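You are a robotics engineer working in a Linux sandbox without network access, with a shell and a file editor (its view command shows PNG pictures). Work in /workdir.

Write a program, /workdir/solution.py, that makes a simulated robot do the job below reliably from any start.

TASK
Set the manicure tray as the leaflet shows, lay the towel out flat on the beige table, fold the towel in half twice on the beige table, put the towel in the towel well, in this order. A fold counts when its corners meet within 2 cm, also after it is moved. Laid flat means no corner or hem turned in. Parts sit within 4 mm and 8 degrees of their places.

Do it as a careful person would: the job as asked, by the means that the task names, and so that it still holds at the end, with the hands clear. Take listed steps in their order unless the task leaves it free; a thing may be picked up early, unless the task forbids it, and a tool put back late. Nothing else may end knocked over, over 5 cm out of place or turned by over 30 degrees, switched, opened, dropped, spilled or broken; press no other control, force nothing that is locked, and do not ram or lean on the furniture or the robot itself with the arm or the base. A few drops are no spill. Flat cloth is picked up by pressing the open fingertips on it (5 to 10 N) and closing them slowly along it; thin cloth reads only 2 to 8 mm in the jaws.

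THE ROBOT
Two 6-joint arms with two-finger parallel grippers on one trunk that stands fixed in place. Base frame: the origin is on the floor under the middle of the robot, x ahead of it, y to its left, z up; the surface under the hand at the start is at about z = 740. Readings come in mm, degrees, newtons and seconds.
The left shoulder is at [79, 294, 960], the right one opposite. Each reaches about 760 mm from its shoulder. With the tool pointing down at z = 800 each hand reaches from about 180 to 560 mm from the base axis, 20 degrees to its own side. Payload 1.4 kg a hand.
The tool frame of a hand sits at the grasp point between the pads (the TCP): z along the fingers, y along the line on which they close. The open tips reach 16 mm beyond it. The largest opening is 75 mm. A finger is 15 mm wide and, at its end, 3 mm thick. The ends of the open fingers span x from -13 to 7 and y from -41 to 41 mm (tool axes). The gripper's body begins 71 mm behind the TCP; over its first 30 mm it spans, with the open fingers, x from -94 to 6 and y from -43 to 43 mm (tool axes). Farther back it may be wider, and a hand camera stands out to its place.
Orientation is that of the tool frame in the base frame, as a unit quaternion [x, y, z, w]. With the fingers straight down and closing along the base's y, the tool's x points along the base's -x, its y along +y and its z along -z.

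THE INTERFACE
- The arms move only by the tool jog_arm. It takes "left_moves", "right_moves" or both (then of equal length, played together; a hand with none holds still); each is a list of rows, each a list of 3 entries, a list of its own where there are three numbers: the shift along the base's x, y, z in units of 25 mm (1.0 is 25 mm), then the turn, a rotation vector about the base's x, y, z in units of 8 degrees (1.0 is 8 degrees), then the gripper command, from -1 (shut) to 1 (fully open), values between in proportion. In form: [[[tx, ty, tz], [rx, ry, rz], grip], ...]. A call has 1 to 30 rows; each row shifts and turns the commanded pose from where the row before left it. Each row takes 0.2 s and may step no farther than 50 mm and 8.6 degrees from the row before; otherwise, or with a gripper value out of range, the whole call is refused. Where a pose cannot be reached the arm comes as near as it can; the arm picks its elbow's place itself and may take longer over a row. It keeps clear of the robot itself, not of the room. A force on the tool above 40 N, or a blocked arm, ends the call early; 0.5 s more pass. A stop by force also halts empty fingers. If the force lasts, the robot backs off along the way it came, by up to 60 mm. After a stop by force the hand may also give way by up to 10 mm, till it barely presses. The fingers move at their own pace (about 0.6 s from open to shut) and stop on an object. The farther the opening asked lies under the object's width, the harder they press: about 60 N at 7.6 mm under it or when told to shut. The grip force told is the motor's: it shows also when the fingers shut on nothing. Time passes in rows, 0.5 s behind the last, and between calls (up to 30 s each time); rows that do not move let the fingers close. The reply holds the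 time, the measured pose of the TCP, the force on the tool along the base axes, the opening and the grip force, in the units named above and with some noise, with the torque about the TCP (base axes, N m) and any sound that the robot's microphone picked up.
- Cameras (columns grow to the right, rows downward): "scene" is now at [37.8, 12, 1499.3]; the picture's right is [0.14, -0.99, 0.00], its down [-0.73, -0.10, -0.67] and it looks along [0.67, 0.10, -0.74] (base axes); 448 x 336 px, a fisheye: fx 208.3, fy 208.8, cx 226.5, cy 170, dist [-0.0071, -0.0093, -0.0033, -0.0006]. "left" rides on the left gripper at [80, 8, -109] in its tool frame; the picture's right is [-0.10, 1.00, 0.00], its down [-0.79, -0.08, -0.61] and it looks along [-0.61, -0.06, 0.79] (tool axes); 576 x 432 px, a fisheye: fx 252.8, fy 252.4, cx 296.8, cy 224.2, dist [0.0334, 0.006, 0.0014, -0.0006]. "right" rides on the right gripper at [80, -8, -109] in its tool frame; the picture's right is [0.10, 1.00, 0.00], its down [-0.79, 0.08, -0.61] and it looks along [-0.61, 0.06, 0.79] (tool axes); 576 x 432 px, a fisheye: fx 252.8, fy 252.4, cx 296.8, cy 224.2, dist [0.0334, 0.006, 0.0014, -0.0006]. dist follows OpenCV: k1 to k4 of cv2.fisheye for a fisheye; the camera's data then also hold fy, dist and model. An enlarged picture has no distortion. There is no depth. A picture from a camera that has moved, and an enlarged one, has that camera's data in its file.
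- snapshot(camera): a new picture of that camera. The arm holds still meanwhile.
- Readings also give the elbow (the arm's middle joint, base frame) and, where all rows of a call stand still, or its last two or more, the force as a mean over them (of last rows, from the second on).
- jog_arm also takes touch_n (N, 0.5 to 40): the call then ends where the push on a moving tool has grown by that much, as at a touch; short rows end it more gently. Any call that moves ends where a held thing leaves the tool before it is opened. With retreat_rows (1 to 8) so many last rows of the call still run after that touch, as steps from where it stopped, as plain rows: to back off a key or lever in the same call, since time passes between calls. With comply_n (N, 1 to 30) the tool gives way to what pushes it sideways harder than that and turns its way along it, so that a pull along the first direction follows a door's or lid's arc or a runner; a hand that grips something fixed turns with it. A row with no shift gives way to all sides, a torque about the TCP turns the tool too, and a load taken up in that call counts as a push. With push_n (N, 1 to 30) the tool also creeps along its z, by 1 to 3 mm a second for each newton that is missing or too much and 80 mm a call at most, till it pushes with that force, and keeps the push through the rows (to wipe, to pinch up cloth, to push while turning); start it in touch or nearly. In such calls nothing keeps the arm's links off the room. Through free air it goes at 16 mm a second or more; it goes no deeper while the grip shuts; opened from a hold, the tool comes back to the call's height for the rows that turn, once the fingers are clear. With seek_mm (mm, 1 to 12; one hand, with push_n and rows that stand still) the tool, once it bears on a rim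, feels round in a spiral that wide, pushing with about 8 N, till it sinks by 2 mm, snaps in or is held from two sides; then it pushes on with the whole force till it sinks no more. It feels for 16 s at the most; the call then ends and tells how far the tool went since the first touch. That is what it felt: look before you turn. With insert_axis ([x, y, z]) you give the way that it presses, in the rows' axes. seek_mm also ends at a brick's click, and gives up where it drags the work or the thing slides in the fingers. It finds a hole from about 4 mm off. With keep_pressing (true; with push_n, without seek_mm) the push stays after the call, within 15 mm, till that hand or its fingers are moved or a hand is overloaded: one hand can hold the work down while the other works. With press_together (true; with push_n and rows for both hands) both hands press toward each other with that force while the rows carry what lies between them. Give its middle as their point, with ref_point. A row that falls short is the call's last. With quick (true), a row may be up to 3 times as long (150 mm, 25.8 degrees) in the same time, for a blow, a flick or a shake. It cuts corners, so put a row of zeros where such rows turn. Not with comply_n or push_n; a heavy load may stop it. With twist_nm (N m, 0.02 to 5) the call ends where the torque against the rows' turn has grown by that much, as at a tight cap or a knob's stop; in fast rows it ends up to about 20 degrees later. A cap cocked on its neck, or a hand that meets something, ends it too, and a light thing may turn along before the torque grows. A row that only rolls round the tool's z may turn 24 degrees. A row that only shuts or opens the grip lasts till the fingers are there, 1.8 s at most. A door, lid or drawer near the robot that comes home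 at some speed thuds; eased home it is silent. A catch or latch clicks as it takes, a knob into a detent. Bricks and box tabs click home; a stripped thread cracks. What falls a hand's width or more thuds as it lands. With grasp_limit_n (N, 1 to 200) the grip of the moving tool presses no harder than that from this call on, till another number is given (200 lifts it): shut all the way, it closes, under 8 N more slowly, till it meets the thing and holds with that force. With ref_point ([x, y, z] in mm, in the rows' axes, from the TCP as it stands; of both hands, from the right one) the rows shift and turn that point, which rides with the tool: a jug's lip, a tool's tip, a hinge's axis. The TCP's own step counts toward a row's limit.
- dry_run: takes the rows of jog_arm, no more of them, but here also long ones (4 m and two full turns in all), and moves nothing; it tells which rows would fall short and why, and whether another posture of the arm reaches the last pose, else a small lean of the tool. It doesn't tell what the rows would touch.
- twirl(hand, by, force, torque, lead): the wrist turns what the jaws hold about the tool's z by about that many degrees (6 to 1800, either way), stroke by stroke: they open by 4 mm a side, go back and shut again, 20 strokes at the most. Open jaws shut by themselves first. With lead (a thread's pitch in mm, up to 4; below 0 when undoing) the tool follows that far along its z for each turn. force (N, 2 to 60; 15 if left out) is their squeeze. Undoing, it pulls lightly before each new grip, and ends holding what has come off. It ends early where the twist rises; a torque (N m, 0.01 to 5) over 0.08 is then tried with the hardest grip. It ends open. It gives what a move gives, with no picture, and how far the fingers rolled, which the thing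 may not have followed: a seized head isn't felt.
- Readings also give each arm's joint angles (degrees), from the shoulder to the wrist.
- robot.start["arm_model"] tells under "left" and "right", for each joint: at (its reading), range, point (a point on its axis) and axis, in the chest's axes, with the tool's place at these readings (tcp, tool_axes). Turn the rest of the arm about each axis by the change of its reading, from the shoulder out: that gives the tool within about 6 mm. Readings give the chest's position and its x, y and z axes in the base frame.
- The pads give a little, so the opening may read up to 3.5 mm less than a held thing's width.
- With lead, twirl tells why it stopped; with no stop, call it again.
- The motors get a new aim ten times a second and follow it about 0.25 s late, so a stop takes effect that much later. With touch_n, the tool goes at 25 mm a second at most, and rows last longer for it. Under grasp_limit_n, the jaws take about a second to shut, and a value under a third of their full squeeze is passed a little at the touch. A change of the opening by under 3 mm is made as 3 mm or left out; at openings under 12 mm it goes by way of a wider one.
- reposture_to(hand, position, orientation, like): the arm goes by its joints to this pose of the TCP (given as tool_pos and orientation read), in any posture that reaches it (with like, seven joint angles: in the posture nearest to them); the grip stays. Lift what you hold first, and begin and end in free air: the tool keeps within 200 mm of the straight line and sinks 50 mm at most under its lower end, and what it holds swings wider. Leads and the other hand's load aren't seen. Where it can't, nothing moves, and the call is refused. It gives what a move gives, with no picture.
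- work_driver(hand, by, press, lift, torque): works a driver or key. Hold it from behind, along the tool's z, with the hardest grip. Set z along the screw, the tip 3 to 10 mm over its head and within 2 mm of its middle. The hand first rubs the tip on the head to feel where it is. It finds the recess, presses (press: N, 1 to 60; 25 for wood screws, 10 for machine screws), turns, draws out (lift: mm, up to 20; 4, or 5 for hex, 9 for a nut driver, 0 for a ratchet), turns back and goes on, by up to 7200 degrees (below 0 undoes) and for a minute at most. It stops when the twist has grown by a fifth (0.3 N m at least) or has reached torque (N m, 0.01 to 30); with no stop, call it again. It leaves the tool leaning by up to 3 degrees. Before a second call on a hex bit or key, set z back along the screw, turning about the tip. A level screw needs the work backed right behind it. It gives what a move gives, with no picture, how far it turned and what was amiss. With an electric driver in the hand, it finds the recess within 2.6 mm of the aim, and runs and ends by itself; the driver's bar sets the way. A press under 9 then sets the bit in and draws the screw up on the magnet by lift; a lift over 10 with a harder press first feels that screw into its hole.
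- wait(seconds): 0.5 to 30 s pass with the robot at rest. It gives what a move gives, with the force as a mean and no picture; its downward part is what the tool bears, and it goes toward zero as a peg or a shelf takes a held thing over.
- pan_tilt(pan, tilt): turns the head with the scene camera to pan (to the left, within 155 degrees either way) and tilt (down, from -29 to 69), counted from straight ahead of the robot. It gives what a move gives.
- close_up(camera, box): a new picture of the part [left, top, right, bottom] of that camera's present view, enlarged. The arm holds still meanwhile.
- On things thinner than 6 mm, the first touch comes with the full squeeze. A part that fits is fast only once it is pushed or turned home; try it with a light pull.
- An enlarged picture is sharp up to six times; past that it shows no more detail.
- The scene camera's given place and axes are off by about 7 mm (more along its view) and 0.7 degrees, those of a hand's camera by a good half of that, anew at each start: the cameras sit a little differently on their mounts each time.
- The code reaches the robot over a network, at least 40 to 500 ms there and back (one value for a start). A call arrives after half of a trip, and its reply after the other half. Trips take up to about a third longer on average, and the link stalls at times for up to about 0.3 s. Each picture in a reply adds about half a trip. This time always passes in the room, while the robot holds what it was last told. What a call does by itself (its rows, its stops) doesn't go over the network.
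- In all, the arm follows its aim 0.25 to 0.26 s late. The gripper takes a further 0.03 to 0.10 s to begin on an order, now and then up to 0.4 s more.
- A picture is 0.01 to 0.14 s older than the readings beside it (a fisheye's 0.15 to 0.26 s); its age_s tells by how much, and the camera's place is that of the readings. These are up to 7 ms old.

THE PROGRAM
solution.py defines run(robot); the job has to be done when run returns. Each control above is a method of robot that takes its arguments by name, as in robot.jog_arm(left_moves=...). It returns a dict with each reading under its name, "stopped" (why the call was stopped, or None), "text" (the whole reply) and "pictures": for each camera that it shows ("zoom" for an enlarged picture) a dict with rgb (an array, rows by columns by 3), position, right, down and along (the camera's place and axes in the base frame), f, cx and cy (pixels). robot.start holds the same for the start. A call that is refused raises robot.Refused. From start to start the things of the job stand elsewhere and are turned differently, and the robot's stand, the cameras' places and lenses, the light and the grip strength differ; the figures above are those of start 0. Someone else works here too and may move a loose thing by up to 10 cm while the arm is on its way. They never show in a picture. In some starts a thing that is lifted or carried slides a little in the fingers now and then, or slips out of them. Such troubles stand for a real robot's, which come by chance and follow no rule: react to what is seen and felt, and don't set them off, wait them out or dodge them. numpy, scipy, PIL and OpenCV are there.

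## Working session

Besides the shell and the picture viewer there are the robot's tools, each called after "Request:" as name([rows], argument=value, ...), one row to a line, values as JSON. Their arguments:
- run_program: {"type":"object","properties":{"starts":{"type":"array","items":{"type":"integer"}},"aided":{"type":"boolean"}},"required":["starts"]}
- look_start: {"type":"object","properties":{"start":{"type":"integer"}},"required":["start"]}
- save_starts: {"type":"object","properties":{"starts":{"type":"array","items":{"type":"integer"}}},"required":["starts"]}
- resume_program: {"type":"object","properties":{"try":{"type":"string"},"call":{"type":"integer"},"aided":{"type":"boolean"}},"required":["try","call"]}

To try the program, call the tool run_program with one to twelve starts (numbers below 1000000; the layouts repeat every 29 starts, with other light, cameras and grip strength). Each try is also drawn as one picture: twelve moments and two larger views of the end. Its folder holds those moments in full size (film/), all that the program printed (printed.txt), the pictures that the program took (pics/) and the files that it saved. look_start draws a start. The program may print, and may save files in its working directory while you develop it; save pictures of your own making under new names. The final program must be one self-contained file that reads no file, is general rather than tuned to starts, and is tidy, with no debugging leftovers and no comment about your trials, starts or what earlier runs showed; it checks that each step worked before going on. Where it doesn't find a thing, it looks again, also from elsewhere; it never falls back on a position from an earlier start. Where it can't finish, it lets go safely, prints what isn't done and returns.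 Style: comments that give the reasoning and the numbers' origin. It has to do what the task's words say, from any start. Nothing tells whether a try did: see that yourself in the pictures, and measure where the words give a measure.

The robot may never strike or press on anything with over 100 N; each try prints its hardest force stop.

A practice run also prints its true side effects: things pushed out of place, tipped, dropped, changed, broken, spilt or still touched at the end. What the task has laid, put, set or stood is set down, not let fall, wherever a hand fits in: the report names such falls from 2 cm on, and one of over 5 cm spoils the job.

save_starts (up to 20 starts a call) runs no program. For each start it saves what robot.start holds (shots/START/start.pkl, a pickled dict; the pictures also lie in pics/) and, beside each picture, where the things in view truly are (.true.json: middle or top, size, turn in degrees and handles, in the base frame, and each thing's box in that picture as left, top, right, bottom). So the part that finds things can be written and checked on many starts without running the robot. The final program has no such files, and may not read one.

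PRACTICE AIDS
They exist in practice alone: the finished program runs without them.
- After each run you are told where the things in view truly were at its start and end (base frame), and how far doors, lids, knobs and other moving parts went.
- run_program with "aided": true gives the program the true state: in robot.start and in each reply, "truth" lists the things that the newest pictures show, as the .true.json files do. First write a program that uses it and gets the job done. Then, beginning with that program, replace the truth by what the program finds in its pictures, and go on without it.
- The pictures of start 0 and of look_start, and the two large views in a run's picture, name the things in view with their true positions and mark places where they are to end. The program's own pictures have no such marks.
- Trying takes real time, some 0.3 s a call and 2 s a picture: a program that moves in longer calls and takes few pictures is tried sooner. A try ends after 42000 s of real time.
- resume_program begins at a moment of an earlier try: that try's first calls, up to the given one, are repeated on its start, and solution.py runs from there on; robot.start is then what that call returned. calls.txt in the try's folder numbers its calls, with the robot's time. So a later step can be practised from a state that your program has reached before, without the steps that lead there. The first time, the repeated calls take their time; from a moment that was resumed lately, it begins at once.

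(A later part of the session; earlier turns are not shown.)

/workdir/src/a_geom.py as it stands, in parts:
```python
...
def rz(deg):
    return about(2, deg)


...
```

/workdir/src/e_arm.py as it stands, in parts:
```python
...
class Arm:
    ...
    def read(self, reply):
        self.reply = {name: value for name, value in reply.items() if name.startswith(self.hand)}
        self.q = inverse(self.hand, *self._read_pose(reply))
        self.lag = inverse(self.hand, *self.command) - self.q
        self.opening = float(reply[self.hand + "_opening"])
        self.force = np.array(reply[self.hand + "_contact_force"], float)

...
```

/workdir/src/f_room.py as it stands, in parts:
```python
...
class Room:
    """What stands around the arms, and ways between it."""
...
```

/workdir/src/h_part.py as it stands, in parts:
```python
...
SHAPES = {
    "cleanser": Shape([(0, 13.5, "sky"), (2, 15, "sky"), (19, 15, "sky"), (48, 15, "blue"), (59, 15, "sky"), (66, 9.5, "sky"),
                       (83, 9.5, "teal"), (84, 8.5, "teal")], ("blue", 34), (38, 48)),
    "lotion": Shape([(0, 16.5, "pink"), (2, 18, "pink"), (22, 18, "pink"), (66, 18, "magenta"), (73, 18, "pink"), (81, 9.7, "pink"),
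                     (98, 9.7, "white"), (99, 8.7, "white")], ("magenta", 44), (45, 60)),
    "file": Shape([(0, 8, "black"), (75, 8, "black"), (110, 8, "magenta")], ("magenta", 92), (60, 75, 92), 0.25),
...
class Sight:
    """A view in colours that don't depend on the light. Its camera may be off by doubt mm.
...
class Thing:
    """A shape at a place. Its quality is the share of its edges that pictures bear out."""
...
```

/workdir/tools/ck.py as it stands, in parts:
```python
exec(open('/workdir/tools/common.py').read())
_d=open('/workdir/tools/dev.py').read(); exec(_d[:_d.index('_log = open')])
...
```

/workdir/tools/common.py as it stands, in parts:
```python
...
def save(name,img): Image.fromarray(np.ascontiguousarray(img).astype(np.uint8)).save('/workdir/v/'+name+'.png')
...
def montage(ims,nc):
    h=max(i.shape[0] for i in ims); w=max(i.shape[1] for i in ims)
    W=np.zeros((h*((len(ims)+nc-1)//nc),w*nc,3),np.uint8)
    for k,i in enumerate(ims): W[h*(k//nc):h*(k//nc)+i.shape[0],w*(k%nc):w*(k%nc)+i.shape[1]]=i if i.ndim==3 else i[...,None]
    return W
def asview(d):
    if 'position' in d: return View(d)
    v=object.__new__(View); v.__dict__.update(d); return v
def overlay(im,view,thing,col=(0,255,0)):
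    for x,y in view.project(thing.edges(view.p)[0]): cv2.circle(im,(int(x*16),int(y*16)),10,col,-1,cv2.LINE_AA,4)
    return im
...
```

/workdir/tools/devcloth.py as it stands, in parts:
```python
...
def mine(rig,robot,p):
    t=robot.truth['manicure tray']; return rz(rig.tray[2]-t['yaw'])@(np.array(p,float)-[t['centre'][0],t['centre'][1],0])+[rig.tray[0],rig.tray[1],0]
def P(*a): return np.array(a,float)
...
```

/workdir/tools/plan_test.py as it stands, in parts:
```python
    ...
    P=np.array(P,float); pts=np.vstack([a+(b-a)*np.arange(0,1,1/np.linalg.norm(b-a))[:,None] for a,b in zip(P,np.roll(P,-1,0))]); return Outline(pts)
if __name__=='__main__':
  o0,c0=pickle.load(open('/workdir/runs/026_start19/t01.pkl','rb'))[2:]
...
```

```bash
cd /workdir && cat > tools/dumps.py <<'E'
exec(open('/workdir/tools/common.py').read())
def mksight(d,room):
    f=d['fingers']; return Sight(asview(d['view']),d['table'],room,d['doubt'],f and (asview(f[0]),f[1].astype(np.float32)))
def mkroom(d):
    room=Room({})
    for k,v in d['solids'].items():
        s=object.__new__(Solid); s.__dict__.update(v); room.solids[k]=s
    return room
def loadd(f):
    d=pickle.load(open(f,'rb')); d['room']=mkroom(d); d['file']=f; parts=os.path.basename(f)[:-4].split('_'); d['kind']=parts[1]; d['name']=parts[2] if len(parts)>2 else None
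    if 'sight' in d: d['S']=mksight(d['sight'],d['room'])
    if 'sights' in d: d['SS']=[mksight(s,d['room']) for s in d['sights']]
    return d
def thing(d,key):
    if not d[key]: return None
    p,R,q=d[key]
    if d['kind']=='held': P,T=d['tool']; p,R=P+T@p,T@R
    return Thing(SHAPES[d['name']],p,R,q)
def minep(d,p):
    t=d['truth']['manicure tray']; return rz(d['tray'][2]-t['yaw'])@(np.array(p,float)-[t['centre'][0],t['centre'][1],0])+[d['tray'][0],d['tray'][1],0]
def label(im,s): cv2.putText(im,s,(3,14),0,.45,(0,0,0),3); cv2.putText(im,s,(3,14),0,.45,(255,255,255),1); return im
def short(f): return f.split('start')[1].replace('/r',' ')[:-4]
def tile(d,things,size=380,text=''):
    v=d['S'].view; im=v.rgb.copy()
    for t,c in things:
        if t: overlay(im,v,t,c)
    return label(cv2.resize(im,(size,size),interpolation=cv2.INTER_AREA),short(d['file'])+' '+text)
if __name__=='__main__' and len(sys.argv)>1 and sys.argv[0].endswith('dumps.py'):
    ims=[]
    for f in sys.argv[2:]:
        d=loadd(f); t=thing(d,'found'); ims.append(tile(d,[(t or thing(d,'guess'),(0,255,0))],int(os.environ.get('SZ',380)),'q%.2f'%t.quality if t else ''))
    save('m',montage(ims,int(sys.argv[1])))
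E
ls runs/046_start0 runs/046_start27 | grep pkl | tr '\n' ' '; python tools/dumps.py 4 runs/046_start27/r00{3,4,5}* runs/046_start27/r01{0,1,2}*  runs/046_start0/r0{09,10,11,12}* runs/046_start0/r01{8,9}*
```

```text
r001_survey.pkl r002_pick_lotion.pkl r003_pick_lotion.pkl r004_pick_lotion.pkl r005_pick_lotion.pkl r006_pick_lotion.pkl r007_pick_lotion.pkl r008_pick_cleanser.pkl r009_held_cleanser.pkl r010_held_cleanser.pkl r011_held_cleanser.pkl r012_held_cleanser.pkl r013_held_cleanser.pkl r014_set_cleanser.pkl r015_pick_block.pkl r016_survey.pkl r017_pick_block.pkl r018_pick_file.pkl r019_held_file.pkl r020_held_file.pkl r021_held_file.pkl r022_held_file.pkl r023_held_file.pkl r024_held_file.pkl r025_held_file.pkl r026_held_file.pkl r027_held_file.pkl r028_held_file.pkl r029_held_file.pkl r030_held_file.pkl r031_held_file.pkl r032_held_file.pkl r033_held_file.pkl r034_held_file.pkl r035_held_file.pkl r036_held_file.pkl r037_held_file.pkl r038_held_file.pkl r039_held_file.pkl r040_held_file.pkl r041_survey.pkl r042_pick_cup.pkl r043_pick_cup.pkl r044_held_cup.pkl r045_held_cup.pkl r046_held_cup.pkl r047_held_cup.pkl r048_held_cup.pkl r049_held_cup.pkl r050_held_cup.pkl r051_held_cup.pkl r052_pick_cup.pkl r053_survey.pkl r054_pick_cup.pkl r055_held_cup.pkl r056_held_cup.pkl r057_held_cup.pkl r058_held_cup.pkl r059_held_cup.pkl r060_held_cup.pkl r061_held_cup.pkl r062_held_cup.pkl r063_held_cup.pkl r064_pick_cup.pkl r001_survey.pkl r002_pick_lotion.pkl r003_held_lotion.pkl r004_held_lotion.pkl r005_held_lotion.pkl r006_set_lotion.pkl r007_pick_block.pkl r008_survey.pkl r009_pick_block.pkl r010_pick_file.pkl r011_held_file.pkl r012_held_file.pkl r013_held_file.pkl r014_set_file.pkl r015_pick_cup.pkl r016_held_cup.pkl r017_held_cup.pkl r018_held_cup.pkl r019_held_cup.pkl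 r020_held_cup.pkl r021_held_cup.pkl r022_held_cup.pkl r023_set_cup.pkl r024_survey.pkl r025_pick_jar.pkl r026_held_jar.pkl r027_held_jar.pkl r028_held_jar.pkl r029_held_jar.pkl r030_held_jar.pkl r031_held_jar.pkl r032_held_jar.pkl r033_held_jar.pkl r034_held_jar.pkl r035_held_jar.pkl r036_held_jar.pkl r037_pick_jar.pkl r038_pick_jar.pkl r039_held_jar.pkl r040_held_jar.pkl r041_held_jar.pkl r042_set_jar.pkl r043_pick_pot.pkl r044_pick_pot.pkl r045_held_pot.pkl r046_held_pot.pkl r047_held_pot.pkl r048_held_pot.pkl r049_held_pot.pkl r050_set_pot.pkl r051_pick_pusher.pkl r052_pick_pusher.pkl r053_pick_pusher.pkl 
```

View /workdir/v/m.png

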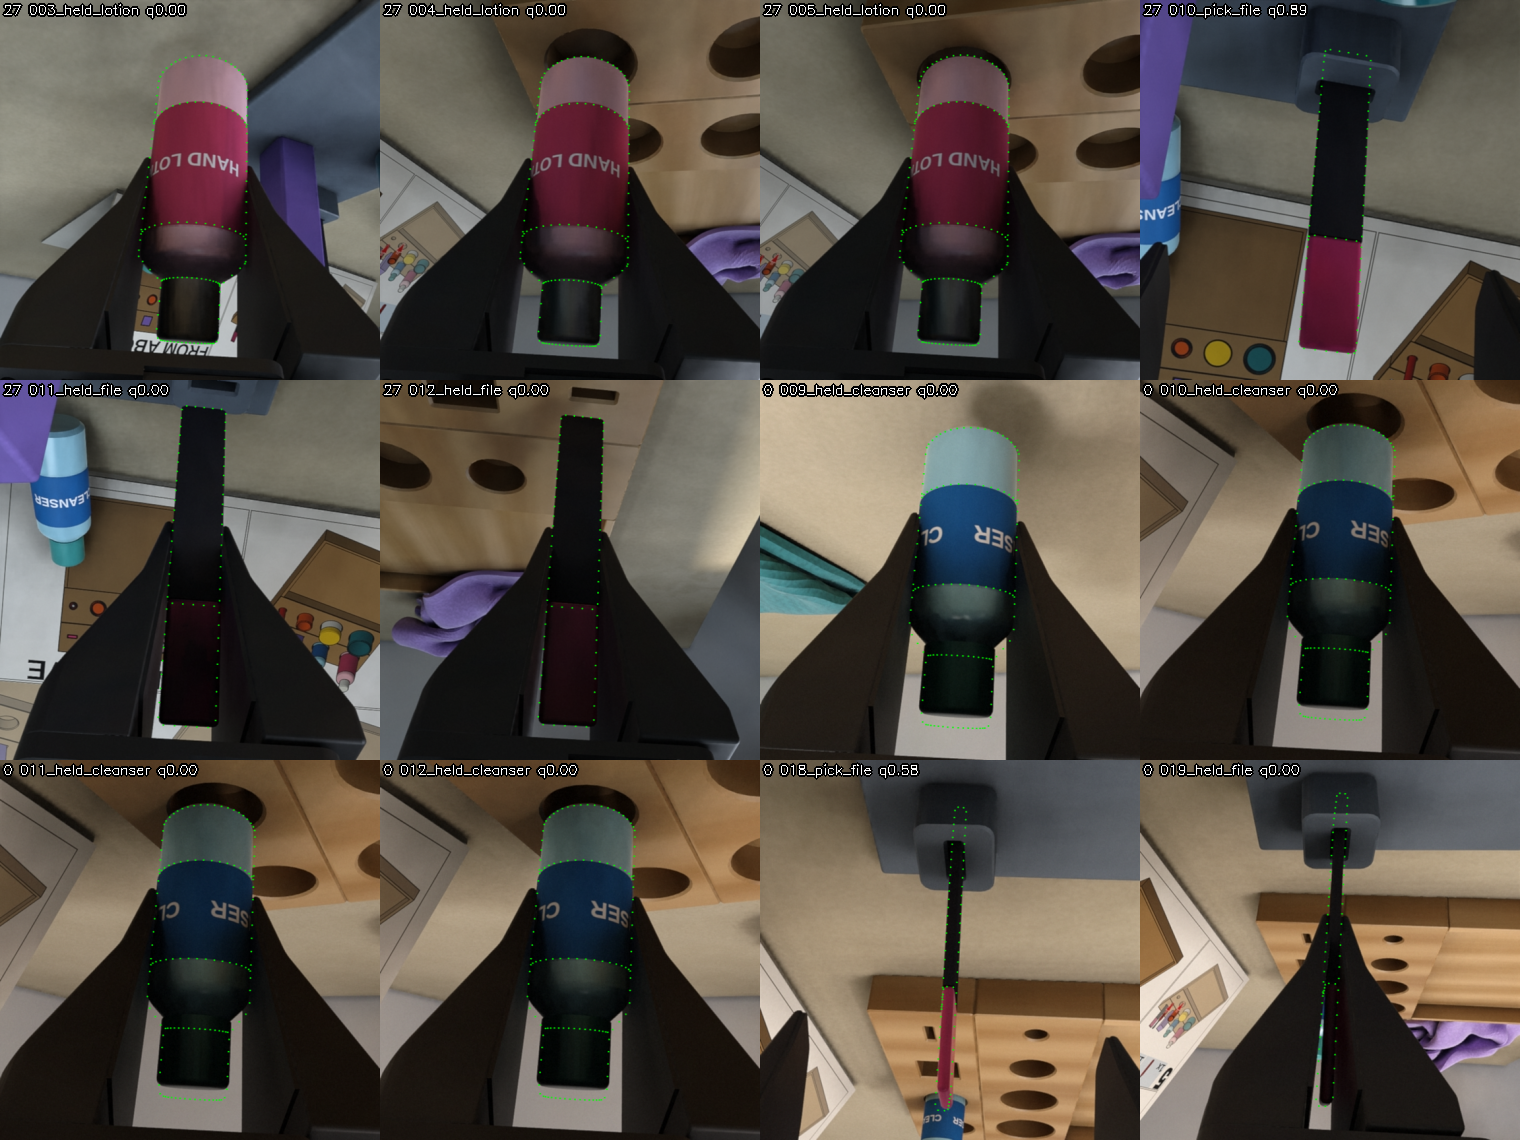

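```bash
cd /workdir && sed -n 76,100p runs/046_start27/calls.txt | cut -c1-250; ls runs/046_start27/; for s in 2 5 7 14 16 19 21 25 26; do echo == $s; grep -E '^(Tray|SKIP|  STOP|leaflet|[a-z]+ t )|USING' runs/046_start$s/log.txt | cut -c1-130; done
```

```text
76 80.7 s close_up
77 81.2 s dry_run
78 85.8 s jog_arm
79 86.7 s jog_arm
80 86.8 s snapshot
81 87.0 s close_up
82 88.3 s jog_arm
83 89.5 s jog_arm
84 90.5 s jog_arm
85 91.5 s jog_arm
86 92.5 s jog_arm
87 94.8 s jog_arm
88 95.8 s jog_arm
89 98.6 s jog_arm
90 100.2 s jog_arm
91 103.0 s jog_arm
92 103.1 s dry_run
93 108.1 s jog_arm
94 108.2 s snapshot
95 108.5 s close_up
96 108.9 s snapshot
97 109.0 s close_up
98 109.2 s close_up
99 109.4 s close_up
100 109.6 s close_up
calls.txt
film
film.png
log.txt
pics
printed.txt
r001_survey.pkl
r002_pick_lotion.pkl
r003_held_lotion.pkl
r004_held_lotion.pkl
r005_held_lotion.pkl
r006_set_lotion.pkl
r007_pick_block.pkl
r008_survey.pkl
r009_pick_block.pkl
r010_pick_file.pkl
r011_held_file.pkl
r012_held_file.pkl
r013_held_file.pkl
r014_set_file.pkl
r015_pick_cup.pkl
r016_held_cup.pkl
r017_held_cup.pkl
r018_held_cup.pkl
r019_held_cup.pkl
r020_held_cup.pkl
r021_held_cup.pkl
r022_held_cup.pkl
r023_set_cup.pkl
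r024_survey.pkl
r025_pick_jar.pkl
r026_held_jar.pkl
r027_held_jar.pkl
r028_held_jar.pkl
r029_held_jar.pkl
r030_held_jar.pkl
r031_held_jar.pkl
r032_held_jar.pkl
r033_held_jar.pkl
r034_held_jar.pkl
r035_held_jar.pkl
r036_held_jar.pkl
r037_pick_jar.pkl
r038_pick_jar.pkl
r039_held_jar.pkl
r040_held_jar.pkl
r041_held_jar.pkl
r042_set_jar.pkl
r043_pick_pot.pkl
r044_pick_pot.pkl
r045_held_pot.pkl
r046_held_pot.pkl
r047_held_pot.pkl
r048_held_pot.pkl
r049_held_pot.pkl
r050_set_pot.pkl
r051_pick_pusher.pkl
r052_pick_pusher.pkl
r053_pick_pusher.pkl
solution.py
== 2
leaflet [ 622.3 -244.2  741.9] q 0.35 board [ 357.1 -337.3  740. ] q 0.63 cpu 0.5
  USING TRUTH
survey t 32 cpu 3.6
lotion t 32 call 29 right cost 5 lean -0 width 36 room 9  cpu 0.5
cleanser t 99 call 73 right cost 9 lean 15 width 30 room 9  cpu 0.4
block t 168 call 116 right cost 24 lean -15 width 25 room 9 STOP cpu 1.4
Tray: the jaws did not close on the block
block t 221 call 151 right cost 25 lean -15 width 25 room 9 STOP cpu 1.4
Tray: the jaws did not close on the block
SKIPPED block
file t 254 call 173 right cost 15 lean 30 width 4 room 9  cpu 0.1
Tray: the file does not go down into its place
file t 458 call 332 left cost 112 lean -45 width 16 room 9  cpu 0.1
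Tray: the file is no longer there
SKIPPED file
cup t 526 call 375 right cost 12 lean -0 width 49 room 9  cpu 0.2
  STOP the arm stopped: stopped in row 2 (right hand): the force on the tool passed its limit at 46 N (the readings are from after
Tray: the arm stopped: stopped in row 2 (right hand): the force on the tool passed its limit at 46 N (the readings are from after 
SKIPPED cup
SKIPPED jar
SKIPPED pot
SKIPPED pusher
== 5
leaflet [ 637.2 -218.4  743.2] q 0.32 board [ 390.6 -360.3  740. ] q 0.61 cpu 0.6
survey t 23 cpu 6.0
lotion t 23 call 29 right cost 5 lean 30 width 36 room 9  cpu 0.3
cleanser t 73 call 67 right cost 9 lean 30 width 30 room 9  cpu 0.4
block t 127 call 119 right cost 13 lean 30 width 25 room 9  cpu 0.1
Tray: the jaws did not close on the block
block t 165 call 155 right cost 9 lean 30 width 25 room 9  cpu 0.1
Tray: the jaws did not close on the block
SKIPPED block
file t 190 call 176 right cost 9 lean 15 width 4 room 9  cpu 0.2
Tray: the file is no longer there
Tray: no hand can get at the file
SKIPPED file
cup t 291 call 277 right cost 11 lean 15 width 49 room 9  cpu 0.2
Tray: the cup is no longer there
cup t 316 call 303 right cost 5 lean 15 width 49 room 9  cpu 0.2
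Tray: the cup does not go down into its place
SKIPPED cup
jar t 435 call 405 right cost 49 lean 52 width 42 room 9  cpu 0.2
pot t 488 call 446 right cost 21 lean 30 width 30 room 9  cpu 0.2
Tray: the tray is not where it was
SKIPPED pot
SKIPPED pusher
== 7
leaflet [ 648.2 -130.1  742.5] q 0.39 board [ 402.5 -259.5  740. ] q 0.52 cpu 0.5
  USING TRUTH
survey t 34 cpu 3.5
lotion t 34 call 29 right cost 7 lean 15 width 36 room 9  cpu 0.4
cleanser t 96 call 68 right cost 32 lean 62 width 30 room 9  cpu 0.3
Tray: the hand cannot get at the cleanser
cleanser t 114 call 77 right cost 49 lean 75 width 30 room 9 STOP cpu 3.2
  STOP the arm stopped: stopped in row 7 (right hand): the held thing left the tool; the commanded pose is now the measured one [(
Tray: the arm stopped: stopped in row 7 (right hand): the held thing left the tool; the commanded pose is now the measured one
SKIPPED cleanser
block t 155 call 100 right cost 9 lean 30 width 25 room 9  cpu 0.2
Tray: the jaws did not close on the block
block t 210 call 137 right cost 14 lean 30 width 25 room 9  cpu 0.1
Tray: the jaws did not close on the block
SKIPPED block
file t 241 call 158 right cost 10 lean 15 width 4 room 9  cpu 0.2
cup t 303 call 198 right cost 15 lean 42 width 49 room 9  cpu 0.2
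jar t 380 call 248 right cost 10 lean 30 width 42 room 9  cpu 0.2
pot t 440 call 287 right cost 14 lean 15 width 30 room 9  cpu 0.2
Tray: the pot looks different from each side
pot t 466 call 306 right cost 14 lean 15 width 30 room 9  cpu 0.2
Tray: the pot looks different from each side
SKIPPED pot
pusher t 491 call 327 right cost 6 lean 15 width 12 room 9  cpu 0.7
Tray: the pusher looks different from each side
pusher t 517 call 346 right cost 6 lean 15 width 12 room 9  cpu 0.6
Tray: the pusher looks different from each side
SKIPPED pusher
== 14
leaflet [ 615.1 -196.9  746.4] q 0.52 board [ 372.4 -297.   740. ] q 0.45 cpu 0.5
survey t 32 cpu 5.1
lotion t 32 call 29 right cost 12 lean 42 width 36 room 9  cpu 0.4
Tray: the lotion is no longer there
  USING TRUTH
cleanser t 130 call 92 right cost 10 lean 30 width 30 room 9  cpu 0.3
cleanser t 198 call 134 right cost 15 lean 30 width 30 room 9  cpu 0.2
block t 257 call 175 right cost 10 lean 30 width 25 room 9  cpu 0.1
Tray: the jaws did not close on the block
block t 308 call 211 right cost 8 lean 30 width 25 room 9  cpu 0.1
Tray: the jaws did not close on the block
SKIPPED block
file t 340 call 233 right cost 9 lean 15 width 4 room 9  cpu 0.1
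Tray: the file is no longer there
file t 453 call 324 right cost 6 lean 15 width 4 room 9  cpu 0.1
Tray: the file is no longer there
SKIPPED file
cup t 510 call 366 right cost 11 lean 30 width 49 room 9  cpu 0.2
Tray: the cup is no longer there
SKIPPED cup
SKIPPED jar
SKIPPED pot
SKIPPED pusher
== 16
leaflet [ 652.3 -111.2  741.1] q 0.34 board [ 409.9 -246.9  740. ] q 0.43 cpu 0.5
survey t 28 cpu 3.0
lotion t 28 call 29 right cost 17 lean 42 width 36 room 9  cpu 0.4
Tray: no hand can get at the cleanser
Tray: no hand can get at the cleanser
SKIPPED cleanser
block t 93 call 78 right cost 10 lean 30 width 25 room 9  cpu 0.1
Tray: the jaws did not close on the block
block t 141 call 112 right cost 8 lean 30 width 25 room 9  cpu 0.1
Tray: the jaws did not close on the block
SKIPPED block
file t 171 call 134 right cost 33 lean 30 width 16 room 9  cpu 0.1
Tray: a pose on the way is out of reach
Tray: no hand can get at the file
SKIPPED file
cup t 279 call 227 right cost 13 lean 30 width 49 room 9  cpu 0.2
jar t 336 call 267 right cost 9 lean 30 width 42 room 9  cpu 0.2
Tray: the jar looks different from each side
jar t 357 call 286 right cost 9 lean 30 width 42 room 9  cpu 0.2
Tray: the jar looks different from each side
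SKIPPED jar
pot t 378 call 307 right cost 18 lean 15 width 30 room 9  cpu 0.2
Tray: a pose on the way is out of reach
pot t 458 call 369 right cost 84 lean -55 width 30 room 5 STOP cpu 2.9
Tray: the jaws did not close on the pot
SKIPPED pot
pusher t 490 call 390 right cost 7 lean 15 width 12 room 9  cpu 0.4
Tray: the pusher looks different from each side
pusher t 511 call 409 right cost 7 lean 15 width 12 room 9  cpu 0.5
Tray: the pusher looks different from each side
SKIPPED pusher
== 19
leaflet [ 605.  -137.2  743.3] q 0.19 board [ 417.9 -255.9  740. ] q 0.55 cpu 0.5
survey t 38 cpu 2.8
lotion t 38 call 29 right cost 22 lean 42 width 36 room 9  cpu 0.3
cleanser t 166 call 106 right cost 13 lean 30 width 30 room 9  cpu 0.3
block t 238 call 146 right cost 21 lean 30 width 25 room 9  cpu 0.1
Tray: the jaws did not close on the block
block t 298 call 184 right cost 27 lean 30 width 25 room 9  cpu 0.1
Tray: the jaws did not close on the block
SKIPPED block
file t 333 call 206 right cost 13 lean 15 width 4 room 9  cpu 0.1
Tray: the file is no longer there
cup t 428 call 266 right cost 13 lean 30 width 49 room 9  cpu 0.2
  STOP the arm stopped: stopped in row 2 (right hand): the force on the tool passed its limit at 46 N (the readings are from after
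Tray: the arm stopped: stopped in row 2 (right hand): the force on the tool passed its limit at 46 N (the readings are from after 
SKIPPED cup
SKIPPED jar
SKIPPED pot
SKIPPED pusher
== 21
leaflet [ 611.7 -141.8  742.7] q 0.23 board [ 408.8 -243.5  740. ] q 0.43 cpu 0.5
  USING TRUTH
survey t 27 cpu 6.4
lotion t 27 call 29 right cost 7 lean 30 width 36 room 9  cpu 0.3
Tray: the lotion does not go down into its place
  USING TRUTH
lotion t 276 call 243 right cost 9 lean 30 width 36 room 9  cpu 0.3
Tray: the lotion is no longer there
SKIPPED lotion
cleanser t 292 call 255 right cost 9 lean 30 width 30 room 9  cpu 0.5
block t 348 call 297 right cost 17 lean 42 width 25 room 9  cpu 0.1
Tray: the jaws did not close on the block
block t 394 call 335 right cost 14 lean 30 width 25 room 9  cpu 0.1
Tray: the jaws did not close on the block
SKIPPED block
file t 422 call 357 right cost 10 lean 15 width 4 room 9  cpu 0.1
cup t 477 call 398 right cost 7 lean 15 width 49 room 9  cpu 0.2
Tray: the cup looks different from each side
cup t 497 call 417 right cost 7 lean 15 width 49 room 9  cpu 0.2
Tray: the cup looks different from each side
SKIPPED cup
jar t 517 call 438 right cost 11 lean 15 width 42 room 9  cpu 0.2
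Tray: the jar is no longer there
SKIPPED jar
SKIPPED pot
SKIPPED pusher
== 25
leaflet [ 680.7 -209.3  744.4] q 0.33 board [ 456.  -309.5  740. ] q 0.55 cpu 0.5
  USING TRUTH
survey t 30 cpu 3.1
lotion t 30 call 29 right cost 8 lean 30 width 36 room 9  cpu 0.4
Tray: the lotion is no longer there
  USING TRUTH
cleanser t 163 call 129 right cost 33 lean 52 width 30 room 9  cpu 0.2
block t 225 call 170 right cost 36 lean 62 width 25 room 9  cpu 0.1
Tray: the jaws did not close on the block
block t 282 call 213 right cost 36 lean 62 width 25 room 9  cpu 0.1
Tray: the block is no longer there
SKIPPED block
file t 295 call 224 right cost 74 lean 62 width 16 room 9 STOP cpu 0.9
Tray: no hand can get at the file
SKIPPED file
cup t 351 call 264 right cost 9 lean 30 width 49 room 9  cpu 0.2
jar t 417 call 306 right cost 24 lean 42 width 42 room 9  cpu 0.2
Tray: the jar is no longer there
  USING TRUTH
pot t 501 call 369 right cost 26 lean 30 width 30 room 9  cpu 0.1
Tray: the pot cannot be set down as it is held
SKIPPED pot
SKIPPED pusher
== 26
leaflet [ 658.  -120.   741.3] q 0.23 board [ 409.1 -247.5  740. ] q 0.47 cpu 0.5
  USING TRUTH
survey t 36 cpu 2.8
lotion t 36 call 29 right cost 13 lean 42 width 36 room 9  cpu 0.3
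cleanser t 103 call 68 right cost 26 lean 42 width 30 room 9  cpu 0.4
cleanser t 171 call 108 right cost 17 lean 42 width 30 room 9  cpu 0.1
SKIPPED cleanser
block t 234 call 151 right cost 13 lean 30 width 25 room 9  cpu 0.1
Tray: the jaws did not close on the block
block t 294 call 189 right cost 11 lean 30 width 25 room 9  cpu 0.1
Tray: the jaws did not close on the block
SKIPPED block
file t 328 call 212 right cost 33 lean 30 width 16 room 9  cpu 0.1
Tray: the file does not go down into its place
Tray: no hand can get at the file
SKIPPED file
SKIPPED cup
SKIPPED jar
SKIPPED pot
SKIPPED pusher
```

```bash
cd /workdir && python tools/dumps.py 4 runs/046_start27/r0{07,15,16,17,18,22,23,25,26,27,28,30}*
```

```text
(no output)
```

View /workdir/v/m.png

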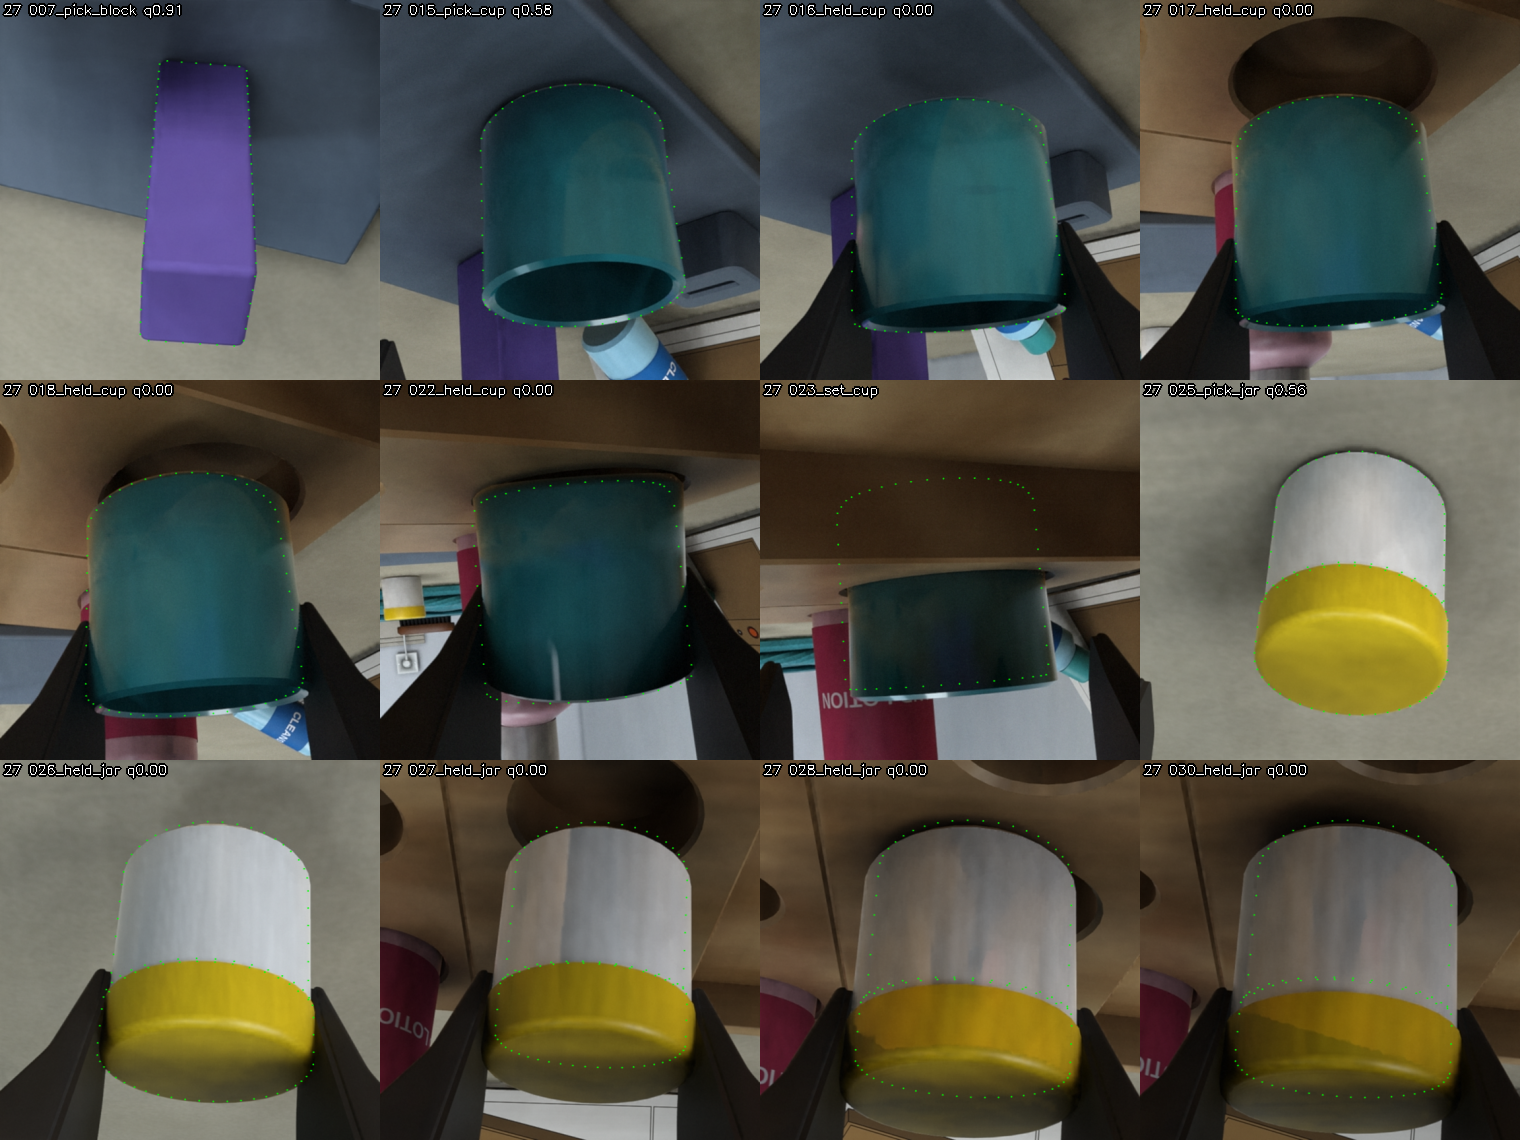

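```bash
cd /workdir && for s in 5 14 19; do echo == $s; awk '/^file t/{f=1} /^cup t/{f=0} f' runs/046_start$s/log.txt | cut -c1-110 | head -24; ls runs/046_start$s | grep file | tr '\n' ' '; done; grep -B12 -A1 STOP\ the runs/046_start{2,19}/log.txt | cut -d/ -f3- | cut -c1-130
```

```text
== 5
file t 190 call 176 right cost 9 lean 15 width 4 room 9  cpu 0.2
  pick look [-4.4 -0.5 -0.6] tilt 2 q 0.78
  held op 2.9 foot [0.4 0.4 0.2] turn [-0.2  0.2 -0.1] y 0.2 
  held op 2.9 foot [-0.4  0.   0.2] turn [-0.2 -0.2 -0.1] y 0.1 
  tray n 273 share 0.79 [0.5 1.1 0.2] [0.2 0.1 0. ]
  held op 2.9 foot [0.2 0.  0.1] turn [-0.2  0.3  0. ] y -0.0 
  tray n 255 share 0.75 [0.1 1.5 0.5] [0.1 0.1 0.1]
  lower False [-1.2  0.5 15.5] [-1.5 -0.8 21.6]
  held op 2.9 foot [-28.2   0.1  27. ] turn [  0.  -29.9   0. ] y 0.0 
  tray n 261 share 0.76 [0.1 1.1 0.4] [0.  0.1 0.1]
  held op 2.9 foot [1.3 0.2 0.4] turn [-0.   0.4  0. ] y 0.2 
  tray n 223 share 0.85 [-0.5  0.6 -0.2] [0.  0.  0.2]
  lower True [0.8 0.9 2.8] [0.1 0.3 1.6]
  set look None
Tray: the file is no longer there
 found file [157, -45, -2] tilt 90/90 q 0.16
 found file [1, 1, -1] tilt 90/90 q 0.61
Tray: no hand can get at the file
SKIPPED file
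r017_pick_file.pkl r018_held_file.pkl r019_held_file.pkl r020_held_file.pkl r021_held_file.pkl r022_held_file.pkl r023_set_file.pkl == 14
file t 340 call 233 right cost 9 lean 15 width 4 room 9  cpu 0.1
  pick look [-3.3  3.5  0.2] tilt 2 q 0.41
  held op 2.8 foot [0. 0. 0.] turn [0. 0. 0.] y 0.0 SAME
  held op 2.8 foot [0. 0. 0.] turn [0. 0. 0.] y 0.0 SAME
  tray n 245 share 0.63 [ 0.6 -0.4 -0. ] [-0.   0.   0.1]
  held op 2.8 foot [0. 0. 0.] turn [0. 0. 0.] y 0.0 SAME
  tray n 234 share 0.60 [ 0.8 -0.2 -0.2] [-0.  0.  0.]
  lower True [-1.2  1.8  0.4] [2.5 0.3 2.1]
  set look None
Tray: the file is no longer there
 found file [174, -136, -6] tilt 0/5 q 0.06
 found file [2, 0, 2] tilt 9/5 q 0.41
file t 453 call 324 right cost 6 lean 15 width 4 room 9  cpu 0.1
  pick look [-1.3 -0.5 -0.3] tilt 6 q 0.31
  held op 3.1 foot [0. 0. 0.] turn [0. 0. 0.] y 0.0 SAME
  held op 3.1 foot [0. 0. 0.] turn [0. 0. 0.] y 0.0 SAME
  tray n 252 share 0.65 [-2.2 -1.7 -0.2] [-0.   0.2 -0.3]
  held op 3.1 foot [0. 0. 0.] turn [0. 0. 0.] y 0.0 SAME
  tray n 242 share 0.62 [-1.8 -1.7 -0.1] [-0.1  0.2 -0.3]
  lower True [-0.4 -0.9  2.7] [1.5 0.2 8.6]
  set look None
Tray: the file is no longer there
SKIPPED file
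r021_pick_file.pkl r022_held_file.pkl r023_held_file.pkl r024_held_file.pkl r025_set_file.pkl r028_pick_file.pkl r029_held_file.pkl r030_held_file.pkl r031_held_file.pkl r032_set_file.pkl == 19
file t 333 call 206 right cost 13 lean 15 width 4 room 9  cpu 0.1
  pick look [-0.3  1.2 -0.1] tilt 3 q 0.34
  held op 3.1 foot [0. 0. 0.] turn [0. 0. 0.] y 0.0 SAME
  held op 3.1 foot [0. 0. 0.] turn [0. 0. 0.] y 0.0 SAME
  tray n 263 share 0.68 [-0.4 -1.2 -0.3] [-0.  -0.   0.1]
  held op 3.1 foot [0. 0. 0.] turn [0. 0. 0.] y 0.0 SAME
  tray n 241 share 0.63 [ 0.3 -1.1 -0.2] [ 0. -0.  0.]
  lower True [-0.6 -0.2  0.3] [-1.9 -0.4  1.8]
  set look None
Tray: the file is no longer there
 found file [2, 0, 0] tilt 1/0 q 0.48
r020_pick_file.pkl r021_held_file.pkl r022_held_file.pkl r023_held_file.pkl r024_set_file.pkl log.txt-cup t 526 call 375 right cost 12 lean -0 width 49 room 9  cpu 0.2
log.txt-  pick look [ 1.4 -4.7  2.2] tilt 0 q 0.75
log.txt-  held op 47.8 foot [0.6 0.6 0.9] turn [-0.  -0.2  0. ] y 0.6 
log.txt-  held op 47.8 foot [-11.3  -0.2   1.7] turn [  0.  -19.9   0. ] y 0.4 
log.txt-  tray n 149 share 0.77 [0.4 2.  0.6] [ 0.2 -0.1 -0.1]
log.txt-  held op 47.8 foot [-1.1  0.2 -1.4] turn [ 0.   0.5 -0. ] y 0.6 
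log.txt-  tray n 159 share 0.85 [0.7 1.2 0.9] [ 0.1 -0.1  0. ]
log.txt-  lower False [-1.2  4.1 12.6] [ 1.1 -3.8 13.9]
log.txt-  held op 47.6 foot [-0.4 -0.1 -0.6] turn [-0.  0.  0.] y 0.5 
log.txt-  tray n 147 share 0.86 [0.4 1.  0.5] [ 0.  -0.1  0.1]
log.txt-  held op 47.6 foot [-12.2  -0.  -33.9] turn [ -0.  -40.3  -0. ] y 0.4 
log.txt-  tray n 148 share 0.83 [0.4 0.9 0.4] [-0.  -0.1  0. ]
log.txt:  STOP the arm stopped: stopped in row 2 (right hand): the force on the tool passed its limit at 46 N (the readings are fr
log.txt-Tray: the arm stopped: stopped in row 2 (right hand): the force on the tool passed its limit at 46 N (the readings are fro
--
log.txt-  held op 48.0 foot [0. 0. 0.] turn [-0. -0.  0.] y -0.0 SAME
log.txt-  tray n 192 share 0.98 [-0.7 -0.7 -0.2] [-0.   0.1 -0.1]
log.txt-  lower False [ 9.  -0.6  5.3] [ 2.2 -0.6  5.1]
log.txt-  held op 48.0 foot [ 2.8  0.8 -0.3] turn [-0.1  3.   0. ] y 0.8 
log.txt-  tray n 185 share 0.94 [ 1.2 -0.4  0.9] [ 0.1 -0.1 -0.2]
log.txt-  held op 48.0 foot [-0.1  0.1 -0.8] turn [-0.   1.2 -0. ] y 0.9 
log.txt-  tray n 186 share 0.95 [-0.6  0.1  0.3] [-0.   0.1 -0.1]
log.txt-  lower False [ 5.3 -0.1  8.6] [-0.2 -2.1  7.8]
log.txt-  held op 47.7 foot [  9.2  -0.4 -15.9] turn [ 0.1 41.5 -0.2] y 0.5 
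log.txt-  tray n 190 share 0.96 [1.5 0.3 0.8] [ 0.2 -0.2 -0.2]
log.txt-  held op 47.7 foot [-3.3  0.1 -2.3] turn [ 0.  -2.1 -0.1] y 0.7 
log.txt-  tray n 125 share 0.59 [-0.4 -0.7 -2.3] [ 0.3  0.8 -0. ]
log.txt:  STOP the arm stopped: stopped in row 2 (right hand): the force on the tool passed its limit at 46 N (the readings are fr
log.txt-Tray: the arm stopped: stopped in row 2 (right hand): the force on the tool passed its limit at 46 N (the readings are fro
```

```bash
cd /workdir && python tools/dumps.py 4 runs/046_start5/r0{20,21,22,23}* runs/046_start14/r0{21,24,25}* runs/046_start0/r021* runs/046_start27/r0{43,45,47,51}*
```

```text
(no output)
```

View /workdir/v/m.png

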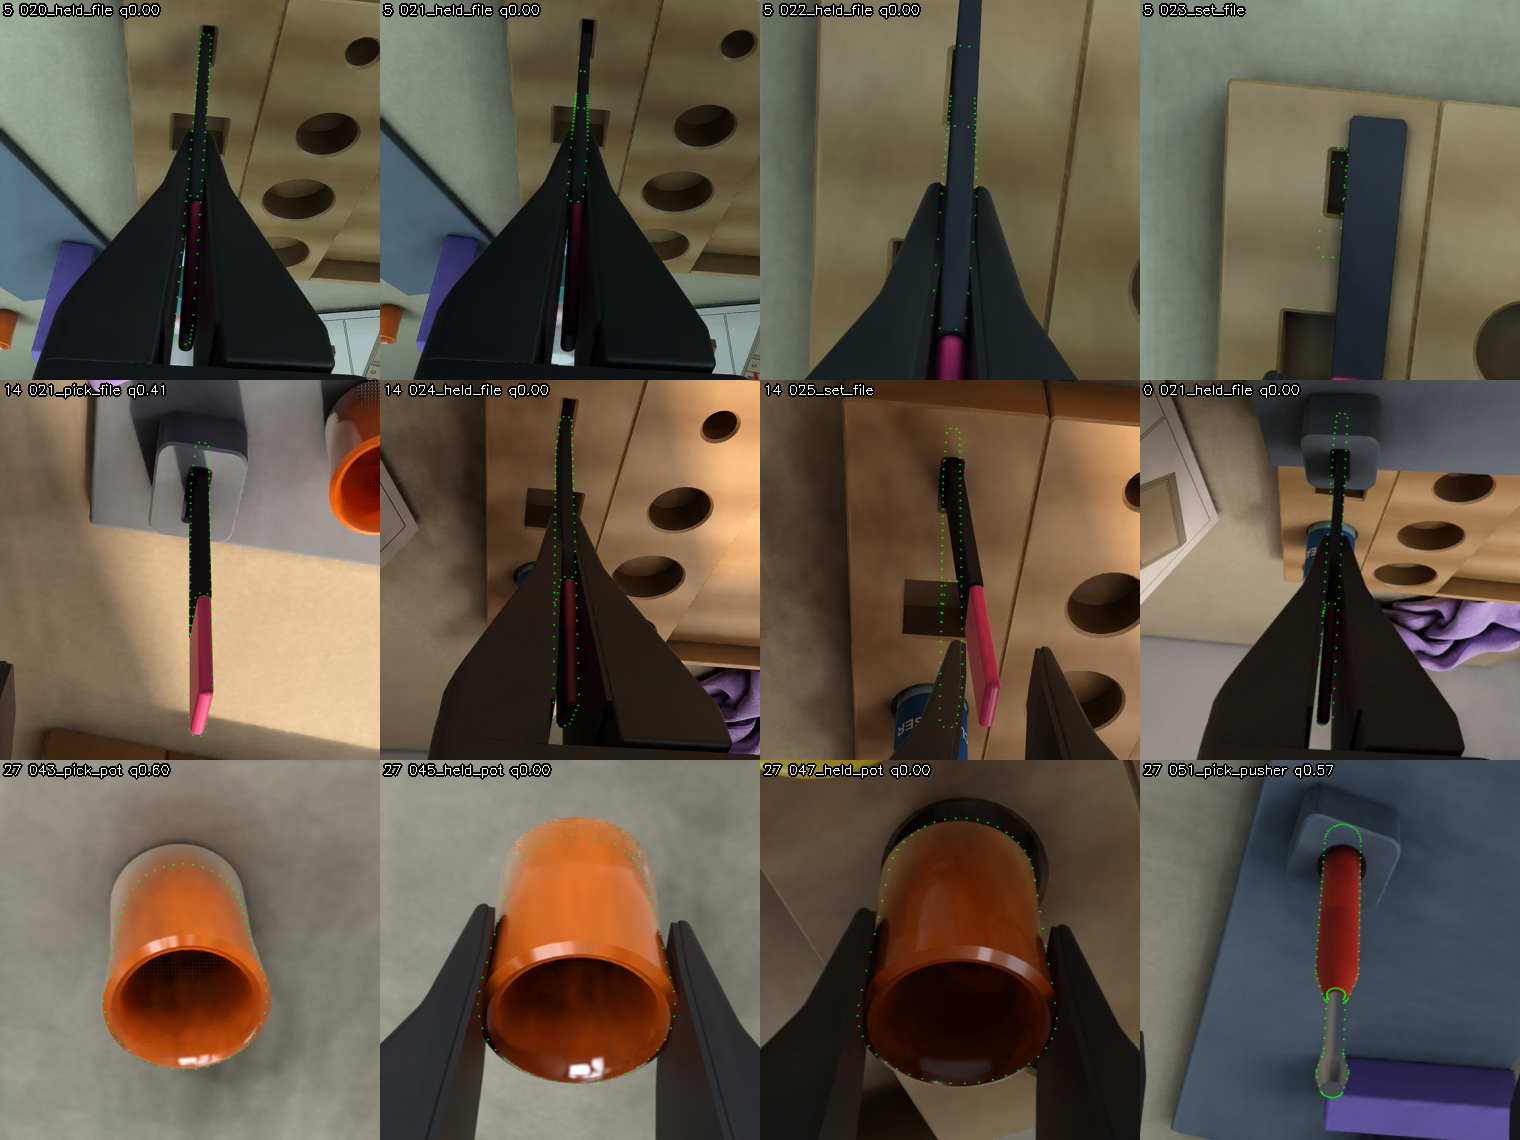

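```bash
cd /workdir && ls runs/046_start0/film; cat runs/046_start0/printed.txt | head; sed -n 182,215p runs/046_start0/calls.txt | tr '\n' ';'; ls runs/046_start0/pics | sed -n 1,400p | grep -v json | awk -F_ '$1>=183 && $1<=230' | tr '\n' ' '
```

```text
00_0s.png
01_34s.png
02_64s.png
03_106s.png
04_157s.png
05_212s.png
06_293s.png
07_356s.png
08_441s.png
09_497s.png
10_554s.png
11_557s.png
182 201.2 s close_up;183 201.7 s dry_run;184 206.1 s jog_arm;185 207.1 s jog_arm;186 207.2 s snapshot;187 207.3 s close_up;188 208.7 s jog_arm;189 209.9 s jog_arm;190 210.9 s jog_arm;191 211.9 s jog_arm;192 212.9 s jog_arm;193 214.8 s jog_arm;194 215.8 s jog_arm;195 218.6 s jog_arm;196 220.8 s jog_arm;197 220.9 s snapshot;198 221.1 s close_up;199 221.3 s dry_run;200 223.7 s jog_arm;201 225.3 s jog_arm;202 225.4 s snapshot;203 225.5 s close_up;204 227.3 s jog_arm;205 227.4 s snapshot;206 227.5 s close_up;207 228.7 s jog_arm;208 229.7 s jog_arm;209 230.7 s jog_arm;210 231.7 s jog_arm;211 232.7 s jog_arm;212 235.5 s jog_arm;213 236.5 s jog_arm;214 237.5 s jog_arm;215 239.1 s jog_arm;184_right.png 188_right.png 189_zoom.png 205_scene.png 206_zoom.png 207_scene.png 208_zoom.png 212_right.png 213_zoom.png 224_right.png 225_zoom.png 230_right.png 
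```

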